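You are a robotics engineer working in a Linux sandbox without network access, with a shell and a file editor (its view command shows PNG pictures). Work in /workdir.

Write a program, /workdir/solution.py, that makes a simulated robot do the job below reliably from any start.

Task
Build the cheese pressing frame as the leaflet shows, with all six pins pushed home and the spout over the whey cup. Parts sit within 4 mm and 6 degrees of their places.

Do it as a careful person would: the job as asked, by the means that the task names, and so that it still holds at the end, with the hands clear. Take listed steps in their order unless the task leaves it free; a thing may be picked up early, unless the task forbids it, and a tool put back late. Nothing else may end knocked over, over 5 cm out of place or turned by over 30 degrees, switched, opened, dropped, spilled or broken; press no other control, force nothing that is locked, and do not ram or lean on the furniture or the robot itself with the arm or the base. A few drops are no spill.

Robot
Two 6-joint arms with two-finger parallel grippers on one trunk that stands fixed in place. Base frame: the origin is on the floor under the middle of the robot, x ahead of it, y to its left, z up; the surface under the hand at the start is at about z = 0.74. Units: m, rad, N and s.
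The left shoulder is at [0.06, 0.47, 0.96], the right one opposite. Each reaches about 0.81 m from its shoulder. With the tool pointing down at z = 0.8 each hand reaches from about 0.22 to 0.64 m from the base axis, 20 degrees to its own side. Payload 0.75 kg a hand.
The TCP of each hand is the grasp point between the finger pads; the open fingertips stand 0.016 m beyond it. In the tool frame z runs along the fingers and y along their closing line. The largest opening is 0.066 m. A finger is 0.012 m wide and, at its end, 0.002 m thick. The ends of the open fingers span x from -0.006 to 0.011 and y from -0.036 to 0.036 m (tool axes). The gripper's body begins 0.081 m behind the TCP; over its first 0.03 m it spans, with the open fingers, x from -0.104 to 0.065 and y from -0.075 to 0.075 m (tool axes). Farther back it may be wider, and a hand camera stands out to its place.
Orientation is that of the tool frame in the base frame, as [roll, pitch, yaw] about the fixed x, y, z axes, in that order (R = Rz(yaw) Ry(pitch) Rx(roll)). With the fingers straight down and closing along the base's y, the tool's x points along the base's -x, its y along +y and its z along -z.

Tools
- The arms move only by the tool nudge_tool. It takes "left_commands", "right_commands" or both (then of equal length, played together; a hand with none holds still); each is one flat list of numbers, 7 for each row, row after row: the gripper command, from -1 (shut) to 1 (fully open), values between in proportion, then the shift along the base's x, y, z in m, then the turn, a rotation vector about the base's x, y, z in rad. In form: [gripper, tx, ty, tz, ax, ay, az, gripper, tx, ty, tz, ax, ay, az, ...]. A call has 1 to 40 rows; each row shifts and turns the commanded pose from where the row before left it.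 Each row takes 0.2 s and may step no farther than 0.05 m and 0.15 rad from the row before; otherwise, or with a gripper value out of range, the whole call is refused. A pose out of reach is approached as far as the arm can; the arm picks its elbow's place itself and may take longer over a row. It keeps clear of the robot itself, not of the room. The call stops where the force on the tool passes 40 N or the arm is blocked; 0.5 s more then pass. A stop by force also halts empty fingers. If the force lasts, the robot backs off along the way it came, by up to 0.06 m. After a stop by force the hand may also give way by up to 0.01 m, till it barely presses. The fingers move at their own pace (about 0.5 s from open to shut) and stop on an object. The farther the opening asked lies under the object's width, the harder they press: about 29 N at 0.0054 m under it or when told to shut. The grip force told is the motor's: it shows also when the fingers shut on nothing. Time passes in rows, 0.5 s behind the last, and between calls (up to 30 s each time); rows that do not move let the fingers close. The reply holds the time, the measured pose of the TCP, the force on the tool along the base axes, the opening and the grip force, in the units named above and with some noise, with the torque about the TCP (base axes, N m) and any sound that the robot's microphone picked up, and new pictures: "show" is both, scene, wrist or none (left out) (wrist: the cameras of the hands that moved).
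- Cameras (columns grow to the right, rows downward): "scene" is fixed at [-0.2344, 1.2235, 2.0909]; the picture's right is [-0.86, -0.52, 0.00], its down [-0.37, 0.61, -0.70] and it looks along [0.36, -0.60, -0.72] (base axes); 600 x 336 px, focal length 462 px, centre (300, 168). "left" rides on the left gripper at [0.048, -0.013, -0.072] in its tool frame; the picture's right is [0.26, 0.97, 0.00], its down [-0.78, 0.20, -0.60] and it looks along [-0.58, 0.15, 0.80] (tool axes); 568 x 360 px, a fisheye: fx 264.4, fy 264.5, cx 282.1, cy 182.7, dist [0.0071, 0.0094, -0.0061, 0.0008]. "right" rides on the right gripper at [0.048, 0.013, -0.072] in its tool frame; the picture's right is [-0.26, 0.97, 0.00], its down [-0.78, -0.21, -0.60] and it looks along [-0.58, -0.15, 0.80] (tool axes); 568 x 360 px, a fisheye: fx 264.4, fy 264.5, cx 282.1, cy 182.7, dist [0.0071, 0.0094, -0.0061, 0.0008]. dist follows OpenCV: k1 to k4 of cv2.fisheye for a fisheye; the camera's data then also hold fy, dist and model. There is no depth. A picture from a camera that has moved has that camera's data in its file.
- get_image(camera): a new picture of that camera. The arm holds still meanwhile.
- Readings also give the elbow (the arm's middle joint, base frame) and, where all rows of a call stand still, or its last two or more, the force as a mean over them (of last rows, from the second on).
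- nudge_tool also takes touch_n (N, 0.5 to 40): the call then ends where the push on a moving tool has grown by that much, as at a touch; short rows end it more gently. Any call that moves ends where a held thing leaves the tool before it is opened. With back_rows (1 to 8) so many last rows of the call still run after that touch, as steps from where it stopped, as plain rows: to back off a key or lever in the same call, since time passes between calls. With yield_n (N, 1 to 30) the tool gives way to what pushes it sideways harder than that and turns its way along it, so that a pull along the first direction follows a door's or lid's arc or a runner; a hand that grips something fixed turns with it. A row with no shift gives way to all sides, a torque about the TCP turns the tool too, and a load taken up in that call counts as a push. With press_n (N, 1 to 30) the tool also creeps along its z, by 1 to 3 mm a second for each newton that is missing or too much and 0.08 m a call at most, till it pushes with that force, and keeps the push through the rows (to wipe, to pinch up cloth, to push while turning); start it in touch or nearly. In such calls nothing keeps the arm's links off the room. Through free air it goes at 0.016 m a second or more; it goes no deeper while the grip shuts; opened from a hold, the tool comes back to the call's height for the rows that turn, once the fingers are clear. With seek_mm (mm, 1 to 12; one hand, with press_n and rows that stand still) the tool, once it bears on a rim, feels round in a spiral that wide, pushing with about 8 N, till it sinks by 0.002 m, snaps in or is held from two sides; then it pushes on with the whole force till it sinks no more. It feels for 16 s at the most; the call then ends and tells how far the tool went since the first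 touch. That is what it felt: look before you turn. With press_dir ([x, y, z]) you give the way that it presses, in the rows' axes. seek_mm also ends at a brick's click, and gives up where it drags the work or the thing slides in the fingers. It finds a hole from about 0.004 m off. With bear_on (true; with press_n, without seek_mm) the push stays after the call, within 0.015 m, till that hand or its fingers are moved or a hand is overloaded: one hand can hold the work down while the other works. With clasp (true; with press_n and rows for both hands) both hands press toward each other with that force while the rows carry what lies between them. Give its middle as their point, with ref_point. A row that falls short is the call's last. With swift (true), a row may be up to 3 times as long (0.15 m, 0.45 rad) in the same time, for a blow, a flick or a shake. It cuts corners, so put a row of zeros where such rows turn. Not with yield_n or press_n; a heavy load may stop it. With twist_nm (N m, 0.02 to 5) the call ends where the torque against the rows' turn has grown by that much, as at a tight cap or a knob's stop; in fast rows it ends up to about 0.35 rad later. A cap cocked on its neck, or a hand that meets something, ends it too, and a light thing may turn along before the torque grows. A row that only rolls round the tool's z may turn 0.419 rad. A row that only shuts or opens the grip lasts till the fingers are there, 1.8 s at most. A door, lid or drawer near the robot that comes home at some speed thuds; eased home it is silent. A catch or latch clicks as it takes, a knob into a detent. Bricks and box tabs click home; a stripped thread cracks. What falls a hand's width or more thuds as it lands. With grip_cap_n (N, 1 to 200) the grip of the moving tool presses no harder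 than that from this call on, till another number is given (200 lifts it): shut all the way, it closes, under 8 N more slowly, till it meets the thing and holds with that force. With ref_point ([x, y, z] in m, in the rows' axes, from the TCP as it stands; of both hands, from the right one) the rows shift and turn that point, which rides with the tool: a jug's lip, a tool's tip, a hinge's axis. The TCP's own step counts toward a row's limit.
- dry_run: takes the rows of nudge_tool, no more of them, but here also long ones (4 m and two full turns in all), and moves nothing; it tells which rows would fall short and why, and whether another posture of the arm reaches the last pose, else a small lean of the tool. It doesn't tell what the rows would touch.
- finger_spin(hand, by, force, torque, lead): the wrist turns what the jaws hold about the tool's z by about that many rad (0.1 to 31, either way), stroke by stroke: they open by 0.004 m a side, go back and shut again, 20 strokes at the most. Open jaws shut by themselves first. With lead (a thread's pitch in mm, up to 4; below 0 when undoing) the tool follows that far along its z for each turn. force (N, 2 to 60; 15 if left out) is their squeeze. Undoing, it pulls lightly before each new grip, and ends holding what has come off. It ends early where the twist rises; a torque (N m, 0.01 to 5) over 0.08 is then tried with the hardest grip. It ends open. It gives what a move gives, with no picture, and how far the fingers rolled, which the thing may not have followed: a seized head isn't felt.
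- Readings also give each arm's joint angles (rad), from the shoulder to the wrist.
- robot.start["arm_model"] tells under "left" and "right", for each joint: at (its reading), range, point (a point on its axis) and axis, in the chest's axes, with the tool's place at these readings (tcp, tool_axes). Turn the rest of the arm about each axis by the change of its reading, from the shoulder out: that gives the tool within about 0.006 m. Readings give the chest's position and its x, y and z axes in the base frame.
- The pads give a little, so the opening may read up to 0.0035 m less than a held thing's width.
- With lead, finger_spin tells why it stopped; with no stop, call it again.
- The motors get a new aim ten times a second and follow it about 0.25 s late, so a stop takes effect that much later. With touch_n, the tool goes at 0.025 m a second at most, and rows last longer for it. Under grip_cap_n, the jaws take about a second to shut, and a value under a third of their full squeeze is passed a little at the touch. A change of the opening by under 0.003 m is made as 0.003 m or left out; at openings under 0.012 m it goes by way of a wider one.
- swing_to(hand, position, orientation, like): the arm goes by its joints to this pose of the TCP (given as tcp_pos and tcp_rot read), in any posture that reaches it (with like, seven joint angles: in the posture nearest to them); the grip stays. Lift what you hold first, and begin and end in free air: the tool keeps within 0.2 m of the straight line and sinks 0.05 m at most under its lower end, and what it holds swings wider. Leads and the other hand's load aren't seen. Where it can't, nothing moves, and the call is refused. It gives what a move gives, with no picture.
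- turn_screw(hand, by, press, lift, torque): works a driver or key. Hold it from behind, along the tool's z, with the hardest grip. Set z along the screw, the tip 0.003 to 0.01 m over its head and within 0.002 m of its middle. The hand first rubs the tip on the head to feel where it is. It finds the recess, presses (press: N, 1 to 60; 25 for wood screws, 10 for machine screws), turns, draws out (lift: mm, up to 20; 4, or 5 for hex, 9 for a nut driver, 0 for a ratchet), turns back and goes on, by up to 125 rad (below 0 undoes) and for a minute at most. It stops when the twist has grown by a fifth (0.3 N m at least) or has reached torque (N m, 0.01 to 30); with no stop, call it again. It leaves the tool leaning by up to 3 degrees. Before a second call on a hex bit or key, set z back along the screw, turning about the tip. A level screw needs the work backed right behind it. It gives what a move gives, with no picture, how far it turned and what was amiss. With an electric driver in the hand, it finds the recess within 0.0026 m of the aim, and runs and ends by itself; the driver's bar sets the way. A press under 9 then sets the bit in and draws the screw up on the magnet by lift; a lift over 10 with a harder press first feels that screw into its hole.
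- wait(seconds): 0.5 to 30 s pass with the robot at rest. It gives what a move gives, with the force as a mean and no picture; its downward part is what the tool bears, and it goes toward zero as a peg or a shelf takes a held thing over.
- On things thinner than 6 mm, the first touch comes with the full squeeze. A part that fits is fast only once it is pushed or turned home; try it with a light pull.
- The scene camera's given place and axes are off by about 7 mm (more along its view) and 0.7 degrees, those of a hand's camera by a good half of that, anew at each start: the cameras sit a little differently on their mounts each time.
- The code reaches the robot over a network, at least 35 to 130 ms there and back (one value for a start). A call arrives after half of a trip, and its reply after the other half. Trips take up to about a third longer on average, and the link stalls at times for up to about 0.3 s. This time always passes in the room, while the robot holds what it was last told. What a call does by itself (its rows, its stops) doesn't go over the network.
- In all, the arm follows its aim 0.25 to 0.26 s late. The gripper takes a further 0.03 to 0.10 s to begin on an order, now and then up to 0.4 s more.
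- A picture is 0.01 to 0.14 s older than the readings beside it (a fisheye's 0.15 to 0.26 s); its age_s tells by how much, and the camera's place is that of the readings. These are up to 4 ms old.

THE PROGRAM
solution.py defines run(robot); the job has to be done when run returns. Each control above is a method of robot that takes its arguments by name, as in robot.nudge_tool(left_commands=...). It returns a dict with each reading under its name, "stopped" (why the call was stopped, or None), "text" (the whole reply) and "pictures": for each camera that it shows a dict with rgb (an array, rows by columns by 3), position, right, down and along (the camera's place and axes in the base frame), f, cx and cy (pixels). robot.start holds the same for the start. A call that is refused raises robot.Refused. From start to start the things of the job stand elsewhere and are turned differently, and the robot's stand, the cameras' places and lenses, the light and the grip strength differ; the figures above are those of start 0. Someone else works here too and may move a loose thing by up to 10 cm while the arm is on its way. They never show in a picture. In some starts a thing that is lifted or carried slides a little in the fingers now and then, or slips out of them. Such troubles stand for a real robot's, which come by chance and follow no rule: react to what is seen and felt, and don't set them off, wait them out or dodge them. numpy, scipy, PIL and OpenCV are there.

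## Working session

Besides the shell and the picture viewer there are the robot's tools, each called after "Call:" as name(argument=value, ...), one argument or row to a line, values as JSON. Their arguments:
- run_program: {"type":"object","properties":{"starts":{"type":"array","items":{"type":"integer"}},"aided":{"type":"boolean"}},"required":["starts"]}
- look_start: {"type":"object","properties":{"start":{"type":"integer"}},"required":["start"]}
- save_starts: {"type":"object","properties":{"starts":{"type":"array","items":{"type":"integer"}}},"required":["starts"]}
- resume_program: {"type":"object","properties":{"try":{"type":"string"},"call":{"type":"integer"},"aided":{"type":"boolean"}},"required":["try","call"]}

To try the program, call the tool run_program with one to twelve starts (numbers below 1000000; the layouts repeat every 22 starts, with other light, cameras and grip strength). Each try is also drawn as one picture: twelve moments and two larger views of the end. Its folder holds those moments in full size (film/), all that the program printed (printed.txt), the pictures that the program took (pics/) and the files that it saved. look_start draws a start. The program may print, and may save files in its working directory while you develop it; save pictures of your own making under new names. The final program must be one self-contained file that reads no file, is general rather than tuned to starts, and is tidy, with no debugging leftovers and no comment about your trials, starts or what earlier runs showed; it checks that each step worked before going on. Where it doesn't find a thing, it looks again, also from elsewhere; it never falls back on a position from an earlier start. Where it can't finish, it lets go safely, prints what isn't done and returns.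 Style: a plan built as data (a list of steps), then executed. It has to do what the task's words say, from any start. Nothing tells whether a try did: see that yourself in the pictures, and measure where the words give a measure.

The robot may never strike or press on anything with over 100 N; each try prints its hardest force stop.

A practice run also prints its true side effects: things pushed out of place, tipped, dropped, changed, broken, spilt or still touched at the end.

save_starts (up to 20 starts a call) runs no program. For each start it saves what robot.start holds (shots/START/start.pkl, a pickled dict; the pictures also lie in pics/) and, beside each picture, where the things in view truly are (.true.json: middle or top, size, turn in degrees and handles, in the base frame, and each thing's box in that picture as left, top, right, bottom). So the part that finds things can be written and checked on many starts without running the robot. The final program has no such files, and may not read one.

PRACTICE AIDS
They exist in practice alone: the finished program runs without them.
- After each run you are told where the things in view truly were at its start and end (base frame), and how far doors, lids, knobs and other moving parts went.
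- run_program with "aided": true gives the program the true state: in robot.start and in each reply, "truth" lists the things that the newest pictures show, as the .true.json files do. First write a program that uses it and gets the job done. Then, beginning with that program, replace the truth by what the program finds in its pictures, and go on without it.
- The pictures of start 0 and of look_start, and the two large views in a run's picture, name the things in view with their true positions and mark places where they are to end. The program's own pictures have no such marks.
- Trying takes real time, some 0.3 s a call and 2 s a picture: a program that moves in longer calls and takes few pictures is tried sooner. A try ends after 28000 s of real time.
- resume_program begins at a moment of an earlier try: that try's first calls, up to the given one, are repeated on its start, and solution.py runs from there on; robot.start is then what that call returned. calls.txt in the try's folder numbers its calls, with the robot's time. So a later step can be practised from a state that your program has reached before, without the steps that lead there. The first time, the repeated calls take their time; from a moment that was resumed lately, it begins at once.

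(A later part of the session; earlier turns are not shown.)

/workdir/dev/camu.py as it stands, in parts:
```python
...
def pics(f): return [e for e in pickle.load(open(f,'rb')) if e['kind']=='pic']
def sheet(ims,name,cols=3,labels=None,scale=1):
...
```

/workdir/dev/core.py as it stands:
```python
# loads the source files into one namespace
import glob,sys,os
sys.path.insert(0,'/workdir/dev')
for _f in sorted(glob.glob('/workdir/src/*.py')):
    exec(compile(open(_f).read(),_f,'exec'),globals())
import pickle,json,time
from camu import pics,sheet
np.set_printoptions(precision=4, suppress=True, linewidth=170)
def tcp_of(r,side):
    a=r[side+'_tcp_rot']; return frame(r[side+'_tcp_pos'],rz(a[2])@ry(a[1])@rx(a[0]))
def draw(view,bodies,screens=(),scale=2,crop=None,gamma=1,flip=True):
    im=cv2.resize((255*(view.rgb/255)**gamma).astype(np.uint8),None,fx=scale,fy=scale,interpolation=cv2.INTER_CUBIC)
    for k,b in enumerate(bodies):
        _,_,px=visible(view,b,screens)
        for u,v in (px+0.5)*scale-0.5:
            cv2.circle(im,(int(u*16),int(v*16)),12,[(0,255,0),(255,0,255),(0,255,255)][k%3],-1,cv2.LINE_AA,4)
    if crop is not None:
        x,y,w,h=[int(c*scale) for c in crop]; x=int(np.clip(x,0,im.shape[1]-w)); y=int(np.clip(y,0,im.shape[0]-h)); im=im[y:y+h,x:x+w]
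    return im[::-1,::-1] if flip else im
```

```bash
cd /workdir; cat dev/base1.py dev/camu.py dev/fing.py; cat shots/0/pics/*scene.true.json | head -60; ls shots/0 shots/0/pics v
```

```text
import numpy as np, cv2, pickle, time
from scipy.spatial.transform import Rotation as Rot
np.set_printoptions(precision=4, suppress=True, linewidth=160)
def Rrpy(r): return Rot.from_euler('xyz', r).as_matrix()
def Rv(v): return Rot.from_rotvec(v).as_matrix()
def logR(R): return Rot.from_matrix(R).as_rotvec()
def Rz(a): c,s=np.cos(a),np.sin(a); return np.array([[c,-s,0],[s,c,0],[0,0,1.]])
def Ry(a): c,s=np.cos(a),np.sin(a); return np.array([[c,0,s],[0,1.,0],[-s,0,c]])
def Rx(a): c,s=np.cos(a),np.sin(a); return np.array([[1.,0,0],[0,c,-s],[0,s,c]])
DOWN=np.diag([-1.,1,-1])
D=np.pi/180
LO=np.array([-3.054,-1.815,0.035,-3.054,-1.83,-3.054]);HI=np.array([3.054,1.22,3.1,3.054,2.199,3.054])
def fk(side,q):
    s=1 if side=='right' else -1
    p=np.array([0.06,-0.47*s,0.96]); R=Rz(s*q[0])@Ry(q[1]); p=p+R@[0.06,0,0.3]
    R=R@Ry(q[2]); p=p+R@[0,0,0.3]; R=R@Rz(s*q[3])@Ry(q[4])@Rz(s*q[5])
    return p+R[:,2]*0.1997,R
def ik(side,p,R):
    s=1 if side=='right' else -1
    w=p-R[:,2]*0.1997-np.array([0.06,-0.47*s,0.96]); a=np.arctan2(w[1],w[0]); r=np.hypot(w[0],w[1]); d=np.linalg.norm(w)
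    l1=np.hypot(.3,.06); c=(d*d-l1*l1-.09)/(2*l1*.3)
    if abs(c)>1: return []
    e=np.arccos(c); t=np.arctan2(r,w[2])-np.arctan2(.3*np.sin(e),l1+.3*np.cos(e)); o=np.arctan2(.06,.3)
    q2=t-o; q3=e+o
    M=(Rz(a)@Ry(q2+q3)).T@R; out=[]
    for f in (1,-1):
        q=np.array([s*a,q2,q3,s*np.arctan2(f*M[1,2],f*M[0,2]),f*np.arccos(np.clip(M[2,2],-1,1)),s*np.arctan2(f*M[2,1],-f*M[2,0])])
        if (q>LO).all() and (q<HI).all(): out.append(q)
    return out
LOG=[]
def save(name='log.pkl'): pickle.dump(LOG,open(name,'wb'))
class Arm:
    def __init__(s, robot, side):
        s.robot=robot; s.side=side; s.r=robot.start; s.sg=1 if side=='left' else -1
        s.p,s.R=s.read(); s.g=s.r[side+'_finger_gap']/0.033-1; s.g=min(1,s.g)
    def read(s):
        return np.array(s.r[s.side+'_tcp_pos']), Rrpy(s.r[s.side+'_tcp_rot'])
    def q(s): return np.delete(s.r[s.side+'_joint angles'],2)
    def go(s,p=None,R=None,g=None,step=0.03,rstep=0.1,hold=0,verbose=True,**kw):
        p=s.p if p is None else np.array(p,float); R=s.R if R is None else R
        if g is not None: s.g=g
        dp=p-s.p; dr=logR(R@s.R.T)
        n=max(1,int(np.ceil(max(np.linalg.norm(dp)/step,np.linalg.norm(dr)/rstep))))
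        rows=[[s.g,*(dp/n),*(dr/n)]]*n+[[s.g,0,0,0,0,0,0]]*hold
        while rows:
            ch,rows=rows[:40],rows[40:]
            s.r=s.robot.nudge_tool(**{s.side+'_commands':[float(x) for r in ch for x in r]},**kw)
            if s.r['stopped']: break
        s.p,s.R=p,R
        mp,mR=s.read()
        LOG.append(dict(kind='move',side=s.side,p=p,R=R,r={k:v for k,v in s.r.items() if k!='pictures'}))
        if verbose or s.r['stopped']:
            print(s.side,'cmd',p,'err',mp-p,'rerr',logR(mR@R.T),'F',s.r[s.side+'_wrist_force'],'gap',s.r[s.side+'_finger_gap'],'stop',s.r['stopped'],'t',s.r['clock'])
        if np.linalg.norm(mp-p)>0.03 or np.linalg.norm(logR(mR@R.T))>0.15:
            print('OFF',s.r['text'][-400:]); s.p,s.R=mp,mR
        return s.r
    def pic(s,tag=''):
        r=s.robot.get_image(camera=s.side)
        LOG.append(dict(kind='pic',tag=tag,side=s.side,pic=r['pictures'][s.side],truth=r.get('truth'),r={k:v for k,v in s.r.items() if k!='pictures'}))
        return r
    def view(s,target,dist,yaw=0,pitch=0,tag='',off=0):
        R=Rz(yaw*D)@Ry(-pitch*D)@DOWN
        a=np.array([-0.58,0.15*s.sg,0.80]); a=Ry(off*D)@a
        p=np.array(target)-dist*(R@a)-R@np.array([0.048,-0.013*s.sg,-0.072])
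        sol=[q for q in ik(s.side,p,R) if q[4]>0]
        if not sol or p[2]<0.80: print('skip',tag,p); return
        if np.linalg.norm(p-s.p)>0.08 and min(p[2],s.p[2])<0.88:
            s.go([s.p[0],s.p[1],max(s.p[2],0.88)],verbose=False) if ik(s.side,np.array([s.p[0],s.p[1],max(s.p[2],0.88)]),s.R) else None
        s.go(p,R,hold=2,verbose=False,step=0.04,rstep=0.14); s.pic(tag)
import numpy as np, cv2, json
np.set_printoptions(precision=4, suppress=True, linewidth=160)
def load(f):
    c=json.load(open(f[:-4]+'.json')); c['rgb']=cv2.imread(f)[:,:,::-1].copy()
    for k in('position','right','down','along'): c[k]=np.array(c[k])
    return c
def ray(c,u,v):
    x=(np.asarray(u,float)-c['cx'])/c['f']; y=(np.asarray(v,float)-c['cy'])/c.get('fy',c['f'])
    if 'dist' in c:
        rd=np.hypot(x,y)+1e-12; th=rd.copy(); k=c['dist']
        for _ in range(8): th=rd/(1+k[0]*th**2+k[1]*th**4+k[2]*th**6+k[3]*th**8)
        d=np.stack([x/rd*np.sin(th),y/rd*np.sin(th),np.cos(th)],-1)
    else: d=np.stack([x,y,np.ones_like(x)],-1); d/=np.linalg.norm(d,axis=-1,keepdims=True)
    return d@np.array([c['right'],c['down'],c['along']])
def proj(c,P):
    q=(np.asarray(P)-c['position'])@np.array([c['right'],c['down'],c['along']]).T
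    if 'dist' in c:
        r=np.hypot(q[...,0],q[...,1])+1e-12; th=np.arctan2(r,q[...,2]); k=c['dist']
        s=th*(1+k[0]*th**2+k[1]*th**4+k[2]*th**6+k[3]*th**8)/r
    else: s=1/q[...,2]
    return np.stack([q[...,0]*s*c['f']+c['cx'],q[...,1]*s*c.get('fy',c['f'])+c['cy']],-1)
def tri(obs):
    A=np.zeros((3,3));b=np.zeros(3)
    for c,u,v in obs:
        d=ray(c,u,v);M=np.eye(3)-np.outer(d,d);A+=M;b+=M@c['position']
    return np.linalg.solve(A,b)
def ortho(c,o,ex,ey,w,h,res):
    X,Y=np.meshgrid(np.arange(0,w,res),np.arange(0,h,res))
    uv=proj(c,np.array(o)+X[...,None]*np.array(ex)+Y[...,None]*np.array(ey)).astype(np.float32)
    return cv2.remap(c['rgb'],uv[...,0],uv[...,1],cv2.INTER_CUBIC)
import pickle
def pics(f): return [e for e in pickle.load(open(f,'rb')) if e['kind']=='pic']
def sheet(ims,name,cols=3,labels=None,scale=1):
    out=[]
    for i,im in enumerate(ims):
        im=np.ascontiguousarray(im[:,:,::-1])
        if scale!=1: im=cv2.resize(im,None,fx=scale,fy=scale,interpolation=cv2.INTER_CUBIC if scale>1 else cv2.INTER_AREA)
        if labels is not None: cv2.putText(im,str(labels[i]),(4,16),0,0.55,(0,255,255),1,cv2.LINE_AA)
        out.append(im)
    while len(out)%cols: out.append(np.zeros_like(out[0]))
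    cv2.imwrite(name,np.vstack([np.hstack(out[r:r+cols]) for r in range(0,len(out),cols)]))
from ba import *
dims=dict(tipz=[12,5],tipx=[9.6,3],tipt=[1.5,2],ax=[12,5],ay=[4,3],cx=[18.5,5],cy=[21,5],tipxa=[-0.3,3],tipy=[0.3,1],tipza=[12,5],cx0=[9.6,3],amid=[0,1],cmid=[0,1],cmidy=[0,1])
def finger(d,s):
    f=Shape(1.5); zk=-30
    A0=np.array((-d['tipxa'],s*d['tipy'],d['tipza']));A1=np.array((-d['ax'],s*d['ay'],zk));Am=(A0+A1)/2+[d['amid'],0,0]
    f.line(A0,Am);f.line(Am,A1)
    f.line(A0,(d['tipx'],s*d['tipy'],d['tipz']))
    C0=np.array((d['cx0'],s*d['tipt'],d['tipz']));C1=np.array((d['cx'],s*d['cy'],zk));Cm=(C0+C1)/2+[d['cmid'],s*d['cmidy'],0]
    f.line(C0,Cm);f.line(Cm,C1)
    return f
ba=BA(dims,dict(p=lambda d:finger(d,1),m=lambda d:finger(d,-1)))
for k in 'pm': ba.things[k]=dict(kind=k,pose=np.eye(4),prior=np.eye(4),cov=spread(1e-6,1e-6))
def add(key,pic,r,side):
    v=View(pic); T=inverse(tcp_of(r,side))@v.pose; gap=r[side+'_finger_gap']
    ba.cams.setdefault(key,dict(pose=T,prior=T,cov=spread(2.5*MM,0.3*DEG)))
    ba.obs.append(dict(view=v,cam=key,items=[('p',frame([0,gap/2,0])),('m',frame([0,-gap/2,0]))],gap=gap,w=1))
P=pics('runs/007_start3/log.pkl')
for i in (0,1,2,5,6,8): add('3'+P[i]['side'],P[i]['pic'],P[i]['r'],P[i]['side'])
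P=pics('runs/005_start17/log.pkl')
for i in (13,19,37,46): add('17'+P[i]['side'],P[i]['pic'],P[i]['r'],P[i]['side'])
for st in range(20):
    d=pickle.load(open(f'shots/{st}/start.pkl','rb'))
    for side in SIDES: add(f'{st}{side}',d['pictures'][side],d,side)
rng=np.random.default_rng(0)

for rep in range(4):
    for c in ba.cams.values(): c['pose']=c['prior'].copy()
    sc=[ba.coarse(k,spread(2.5*MM,0.3*DEG),rng) for k in ba.cams]; print(np.mean(sc))
    for reach in (6,4,3,3,2,2,1.5,1.2): e=ba.step(reach)
    print(e); ba.report()
X=np.array([step_to(c['prior'],c['pose']) for c in ba.cams.values()])*[1e3,1e3,1e3,57,57,57]
print(X.mean(0),X.std(0),np.abs(X).max(0)); print(ba.cams['5left']['sd']*1e3)
print(np.round([np.mean([a[2] for a in o['ag']]) for o in ba.obs],2))
I=[0,2,4,6,8,12]
for i in I: ba.obs[i]['view'].pose=ba.cams[ba.obs[i]['cam']]['pose']
sheet([draw(ba.obs[i]['view'],ba.bodies(ba.obs[i]),scale=1.5,gamma=0.6) for i in I],'v/a.png',2)
{"time_s": 0.0, "things": [{"name": "tall post", "centre": [0.635, 0.468, 0.753], "size": [0.026, 0.026, 0.195], "yaw": 73.0, "tilt": 90, "foot_top_z": [0.74, 0.766], "box": [181, 192, 228, 226]}, {"name": "short post", "centre": [0.543, 0.527, 0.753], "size": [0.026, 0.026, 0.155], "yaw": 86.0, "tilt": 90, "foot_top_z": [0.74, 0.766], "box": [197, 213, 231, 247]}, {"name": "spouted dish", "centre": [0.581, -0.124, 0.754], "size": [0.1, 0.136, 0.029], "yaw": -11.0, "tilt": 0, "foot_top_z": [0.74, 0.769], "box": [283, 114, 308, 136]}, {"name": "baby cheese mould", "centre": [0.631, -0.345, 0.77], "size": [0.076, 0.076, 0.06], "yaw": -77.0, "tilt": 0, "foot_top_z": [0.74, 0.8], "box": [304, 83, 315, 100]}, {"name": "blue follower", "centre": [0.457, -0.01, 0.755], "size": [0.067, 0.067, 0.03], "yaw": -85.0, "tilt": 0, "foot_top_z":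 [0.74, 0.77], "box": [301, 144, 316, 157]}, {"name": "guide bar", "centre": [0.437, 0.454, 0.749], "size": [0.22, 0.038, 0.018], "yaw": -80.0, "tilt": 0, "foot_top_z": [0.74, 0.758], "box": [232, 204, 267, 255]}, {"name": "forked plunger", "centre": [0.335, 0.548, 0.75], "size": [0.02, 0.02, 0.119], "yaw": -122.0, "tilt": 90, "foot_top_z": [0.74, 0.76], "box": [242, 249, 276, 270]}, {"name": "press lever", "centre": [0.61, 0.177, 0.751], "size": [0.266, 0.032, 0.021], "yaw": -105.0, "tilt": 0, "foot_top_z": [0.74, 0.761], "box": [228, 146, 279, 183]}, {"name": "weight peg", "centre": [0.397, -0.353, 0.78], "size": [0.03, 0.03, 0.081], "yaw": 82.0, "tilt": 0, "foot_top_z": [0.74, 0.821], "box": [353, 97, 360, 112]}, {"name": "knobbed pin", "centre": [0.287, 0.0, 0.755], "size": [0.016, 0.062, 0.016], "yaw": -89.0, "tilt": 15, "foot_top_z": [0.739, 0.771]}, {"name": "knobbed pin", "centre": [0.329, 0.238, 0.748], "size": [0.016, 0.062, 0.016], "yaw": 38.0, "tilt": 0, "foot_top_z": [0.74, 0.756], "box": [303, 193, 307, 207]}, {"name": "knobbed pin", "centre": [0.399, -0.244, 0.748], "size": [0.016, 0.062, 0.016], "yaw": -2.0, "tilt": 169, "foot_top_z": [0.738, 0.757]}, {"name": "knobbed pin", "centre": [0.447, -0.211, 0.748], "size": [0.016, 0.062, 0.016], "yaw": -70.0, "tilt": 0, "foot_top_z": [0.74, 0.756]}, {"name": "knobbed pin", "centre": [0.429, -0.284, 0.748], "size": [0.016, 0.062, 0.016], "yaw": -7.0, "tilt": 0, "foot_top_z": [0.74, 0.756]}, {"name": "knobbed pin", "centre": [0.481, -0.338, 0.748], "size": [0.016, 0.062, 0.016], "yaw": 39.0, "tilt": 0, "foot_top_z": [0.74, 0.756]}, {"name": "large iron weight", "centre": [0.443, -0.126, 0.748], "size": [0.054, 0.054, 0.016], "yaw": 128.0, "tilt": 0, "foot_top_z": [0.74, 0.756]}]}shots/0:
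pics
start.pkl

shots/0/pics:
000_left.json
000_left.png
000_left.true.json
000_right.json
000_right.png
000_right.true.json
000_scene.json
000_scene.png
000_scene.true.json

v:
a.png
b.png
leaf_left.png
leaf_right.png
sc0.png
sc1.png
```

View /workdir/start0/pics/000_scene.png

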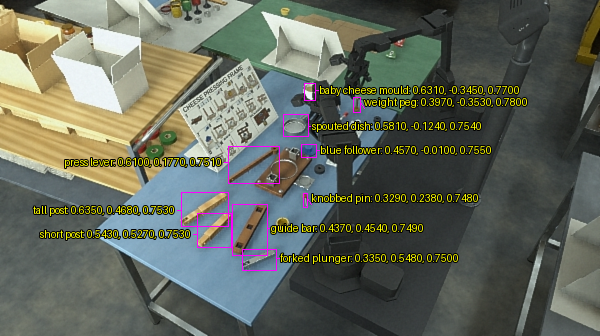

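View /workdir/v/leaf_left.png

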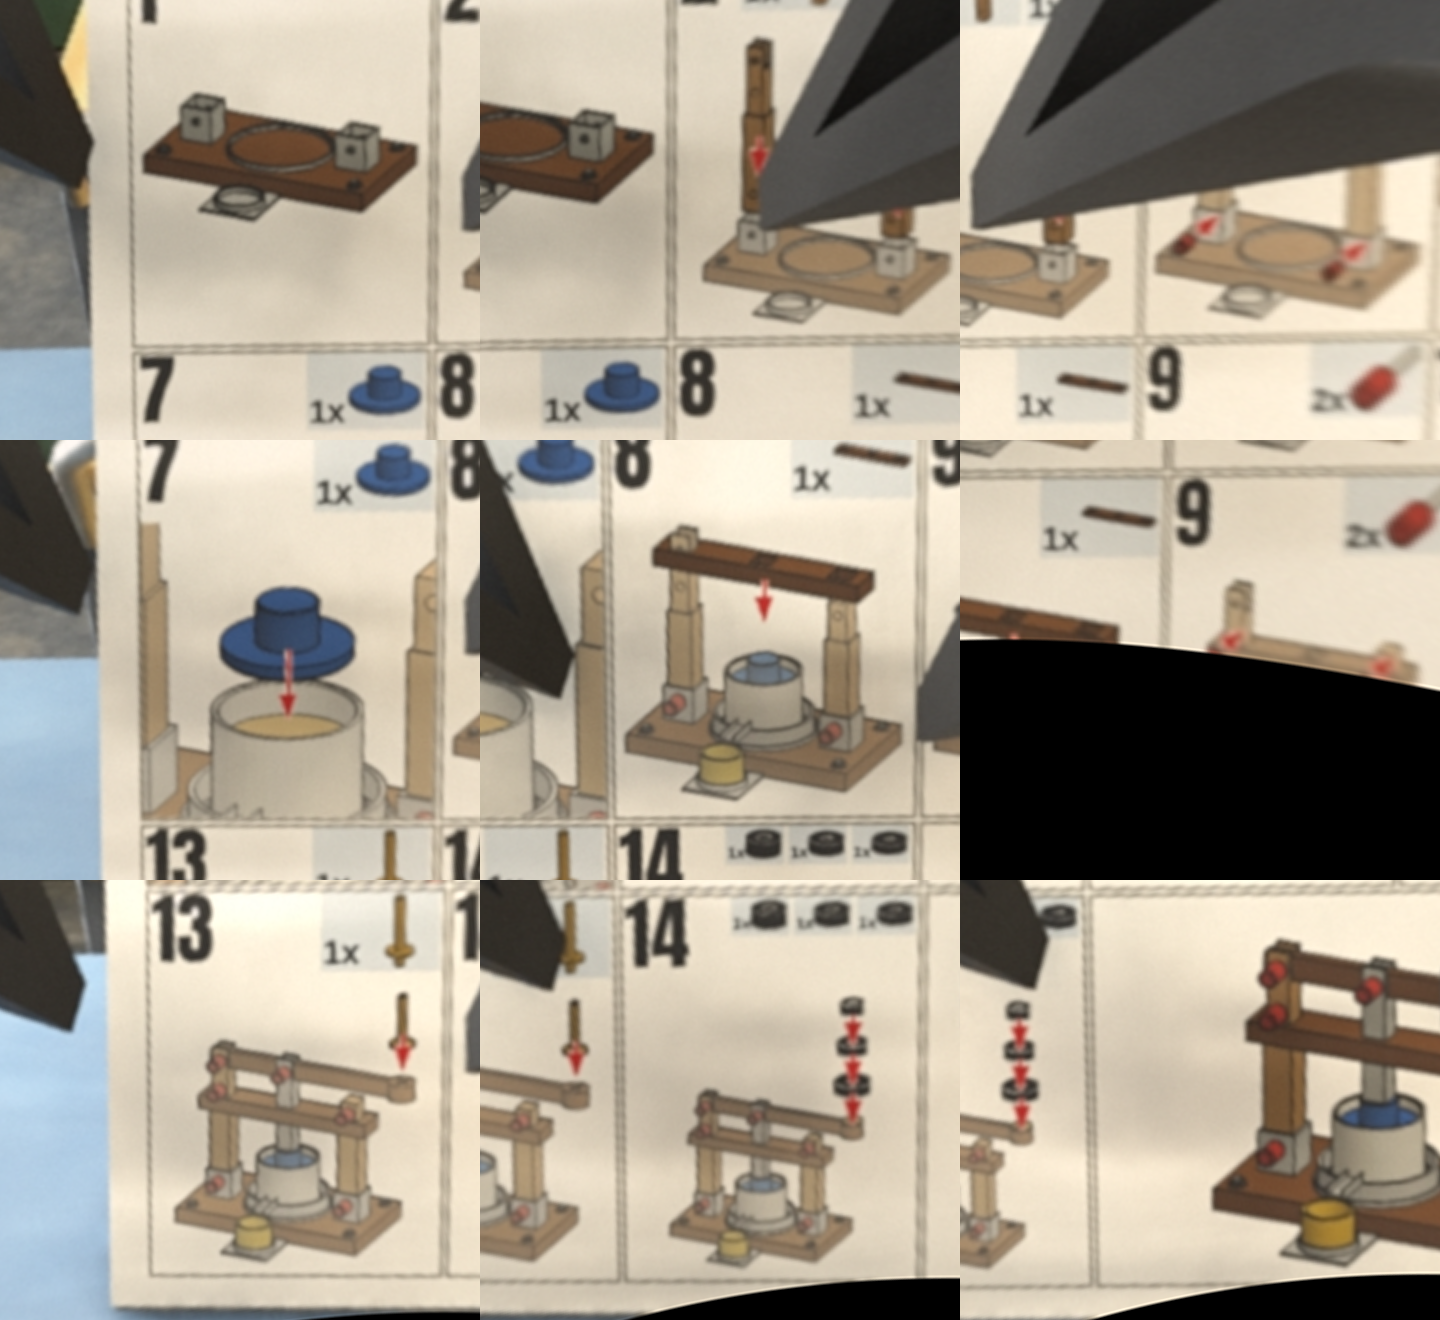

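```bash
cd /workdir/dev; cat > t.py <<'E'
from core import *
os.chdir('/workdir')
P=pics('runs/005_start17/log.pkl')
I=[0,2,4,6,9,11]
sheet([P[i]['pic']['rgb'][::-1,::-1] for i in I],'v/a.png',2,I,1.5)
E
python t.py
```

```text
(no output)
```

View /workdir/v/a.png

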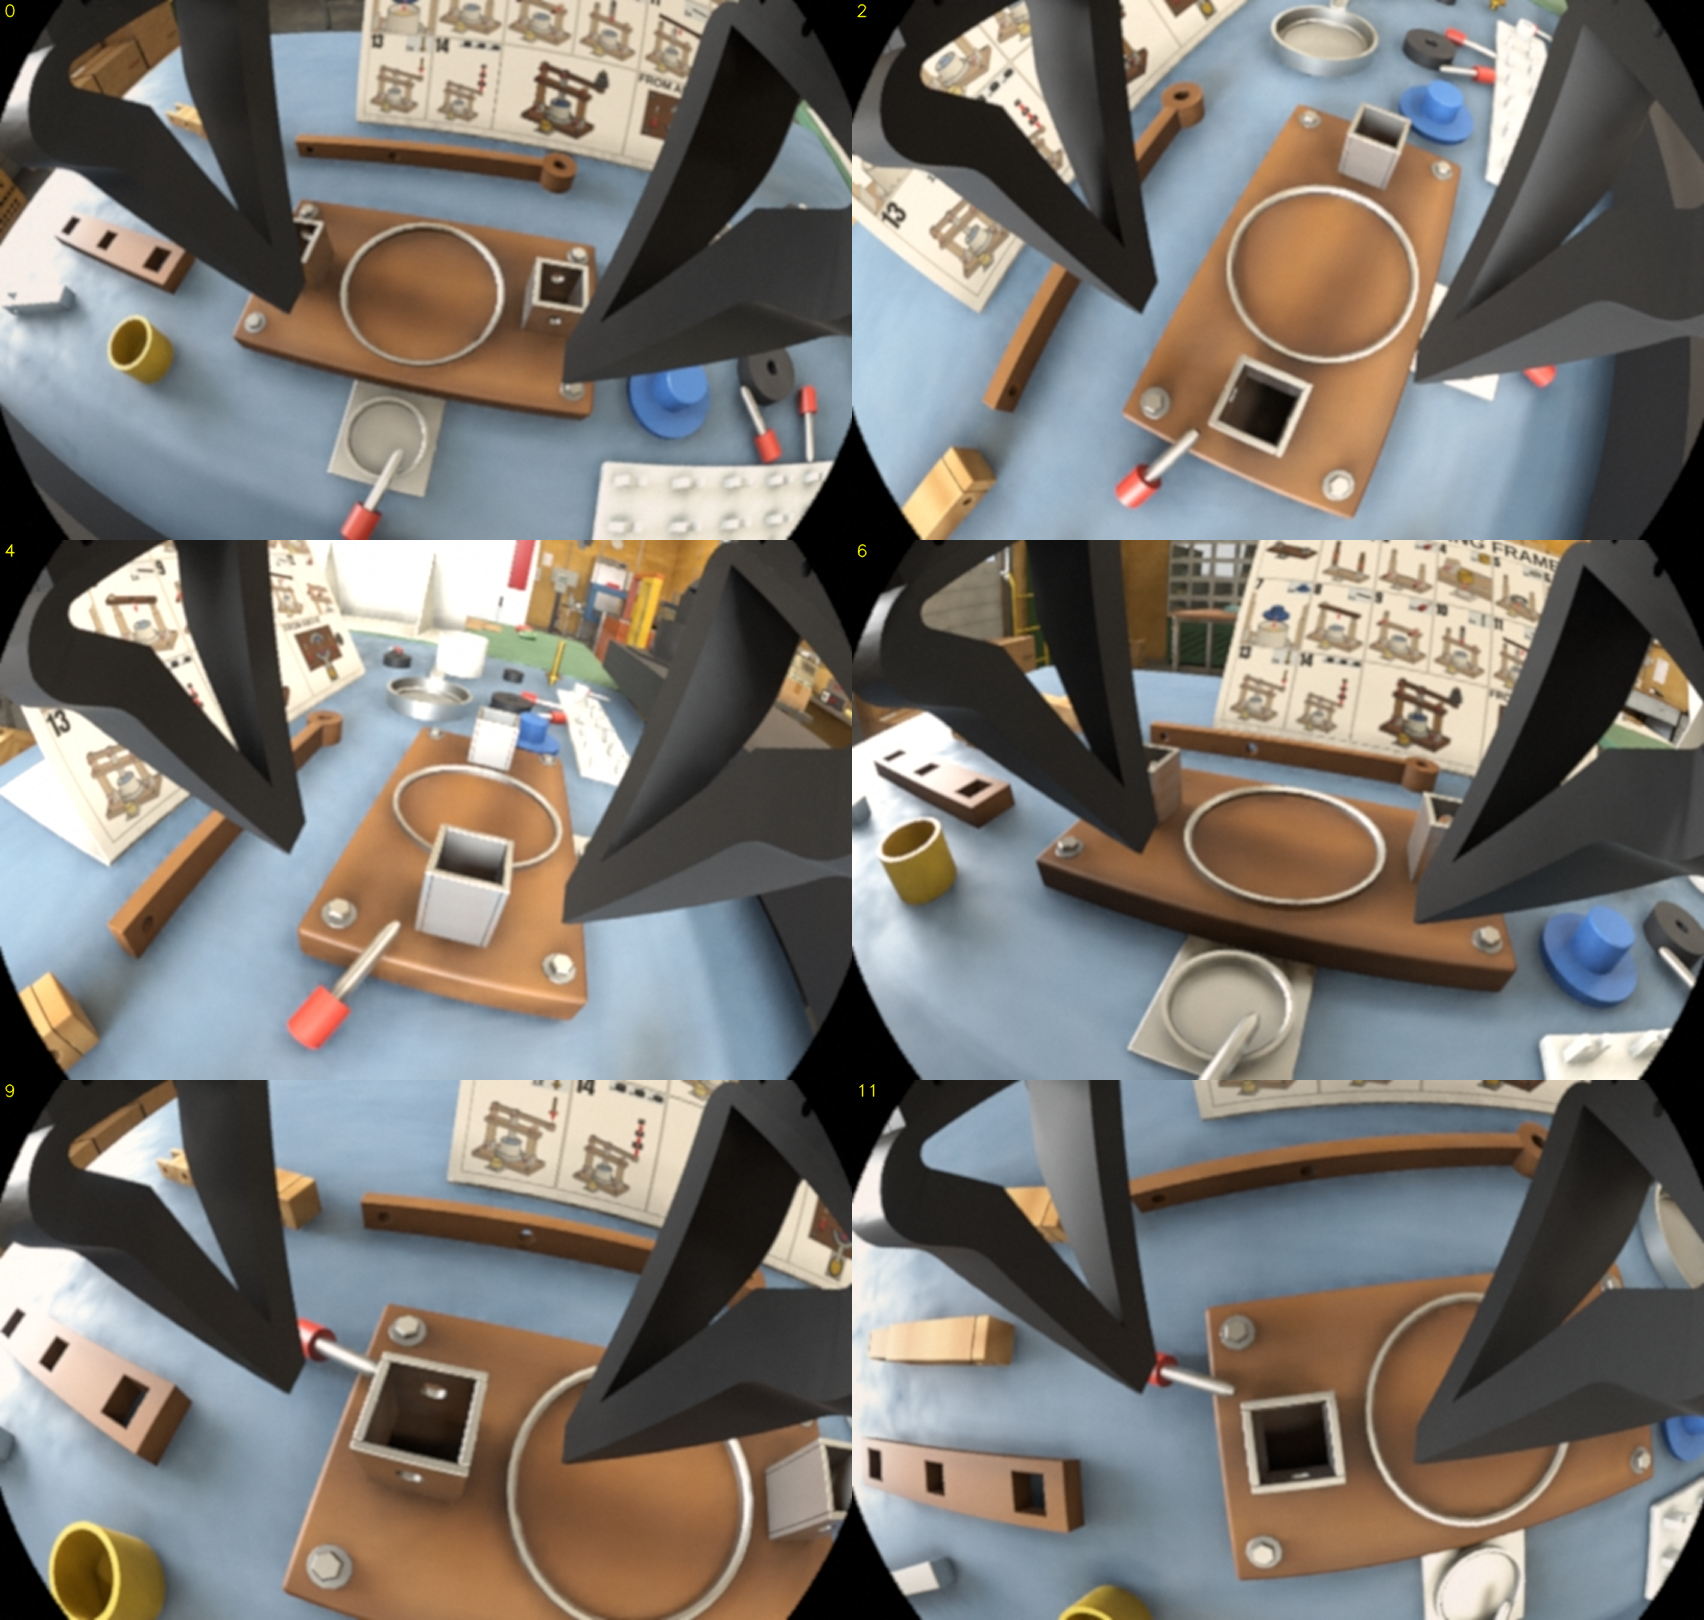

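```bash
cd /workdir/dev; cat > t.py <<'E'
from core import *
os.chdir('/workdir')
P=pics('runs/005_start17/log.pkl')
I=[13,14,16,17,19,22,23,25]
sheet([P[i]['pic']['rgb'][::-1,::-1] for i in I],'v/a.png',2,I,1.5)
seen={}
for e in P:
    for t in e['truth'] or []:
        seen[(t['name'],tuple(t['centre']))]=t
for t in seen.values(): print({k:v for k,v in t.items() if k!='box'})
E
python t.py
```

```text
{'name': 'tall post', 'centre': [0.545, 0.342, 0.753], 'size': [0.026, 0.026, 0.195], 'yaw': 73.0, 'tilt': 90, 'foot_top_z': [0.74, 0.766]}
{'name': 'short post', 'centre': [0.456, 0.376, 0.753], 'size': [0.026, 0.026, 0.155], 'yaw': 84.0, 'tilt': 90, 'foot_top_z': [0.74, 0.766]}
{'name': 'spouted dish', 'centre': [0.463, -0.198, 0.754], 'size': [0.1, 0.136, 0.029], 'yaw': 3.0, 'tilt': 0, 'foot_top_z': [0.74, 0.769]}
{'name': 'baby cheese mould', 'centre': [0.454, -0.37, 0.77], 'size': [0.076, 0.076, 0.06], 'yaw': -165.0, 'tilt': 0, 'foot_top_z': [0.74, 0.8]}
{'name': 'blue follower', 'centre': [0.342, -0.133, 0.755], 'size': [0.067, 0.067, 0.03], 'yaw': -93.0, 'tilt': 0, 'foot_top_z': [0.74, 0.77]}
{'name': 'guide bar', 'centre': [0.366, 0.364, 0.749], 'size': [0.22, 0.038, 0.018], 'yaw': -94.0, 'tilt': 0, 'foot_top_z': [0.74, 0.758]}
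{'name': 'forked plunger', 'centre': [0.281, 0.439, 0.75], 'size': [0.02, 0.02, 0.119], 'yaw': -72.0, 'tilt': 90, 'foot_top_z': [0.74, 0.76]}
{'name': 'press lever', 'centre': [0.525, 0.077, 0.751], 'size': [0.266, 0.032, 0.021], 'yaw': -88.0, 'tilt': 0, 'foot_top_z': [0.74, 0.761]}
{'name': 'weight peg', 'centre': [0.296, -0.432, 0.78], 'size': [0.03, 0.03, 0.081], 'yaw': 109.0, 'tilt': 0, 'foot_top_z': [0.74, 0.821]}
{'name': 'knobbed pin', 'centre': [0.247, 0.046, 0.752], 'size': [0.016, 0.062, 0.016], 'yaw': -103.0, 'tilt': 14, 'foot_top_z': [0.738, 0.766]}
{'name': 'knobbed pin', 'centre': [0.322, -0.215, 0.748], 'size': [0.016, 0.062, 0.016], 'yaw': -62.0, 'tilt': 0, 'foot_top_z': [0.74, 0.756]}
{'name': 'knobbed pin', 'centre': [0.563, -0.37, 0.755], 'size': [0.016, 0.062, 0.016], 'yaw': 5.0, 'tilt': 21, 'foot_top_z': [0.738, 0.773]}
{'name': 'knobbed pin', 'centre': [0.322, -0.277, 0.748], 'size': [0.016, 0.062, 0.016], 'yaw': 86.0, 'tilt': 11, 'foot_top_z': [0.738, 0.757]}
{'name': 'knobbed pin', 'centre': [0.224, -0.405, 0.748], 'size': [0.016, 0.062, 0.016], 'yaw': 90.0, 'tilt': 0, 'foot_top_z': [0.74, 0.756]}
{'name': 'large iron weight', 'centre': [0.365, -0.23, 0.748], 'size': [0.054, 0.054, 0.016], 'yaw': -90.0, 'tilt': 0, 'foot_top_z': [0.74, 0.756]}
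{'name': 'middling iron weight', 'centre': [0.548, -0.336, 0.748], 'size': [0.044, 0.044, 0.016], 'yaw': -179.0, 'tilt': 0, 'foot_top_z': [0.74, 0.756]}
{'name': 'knobbed pin', 'centre': [0.414, 0.184, 0.758], 'size': [0.016, 0.062, 0.016], 'yaw': 161.0, 'tilt': 24, 'foot_top_z': [0.738, 0.778]}
{'name': 'small iron weight', 'centre': [0.366, -0.394, 0.748], 'size': [0.034, 0.034, 0.016], 'yaw': 40.0, 'tilt': 0, 'foot_top_z': [0.74, 0.756]}
```

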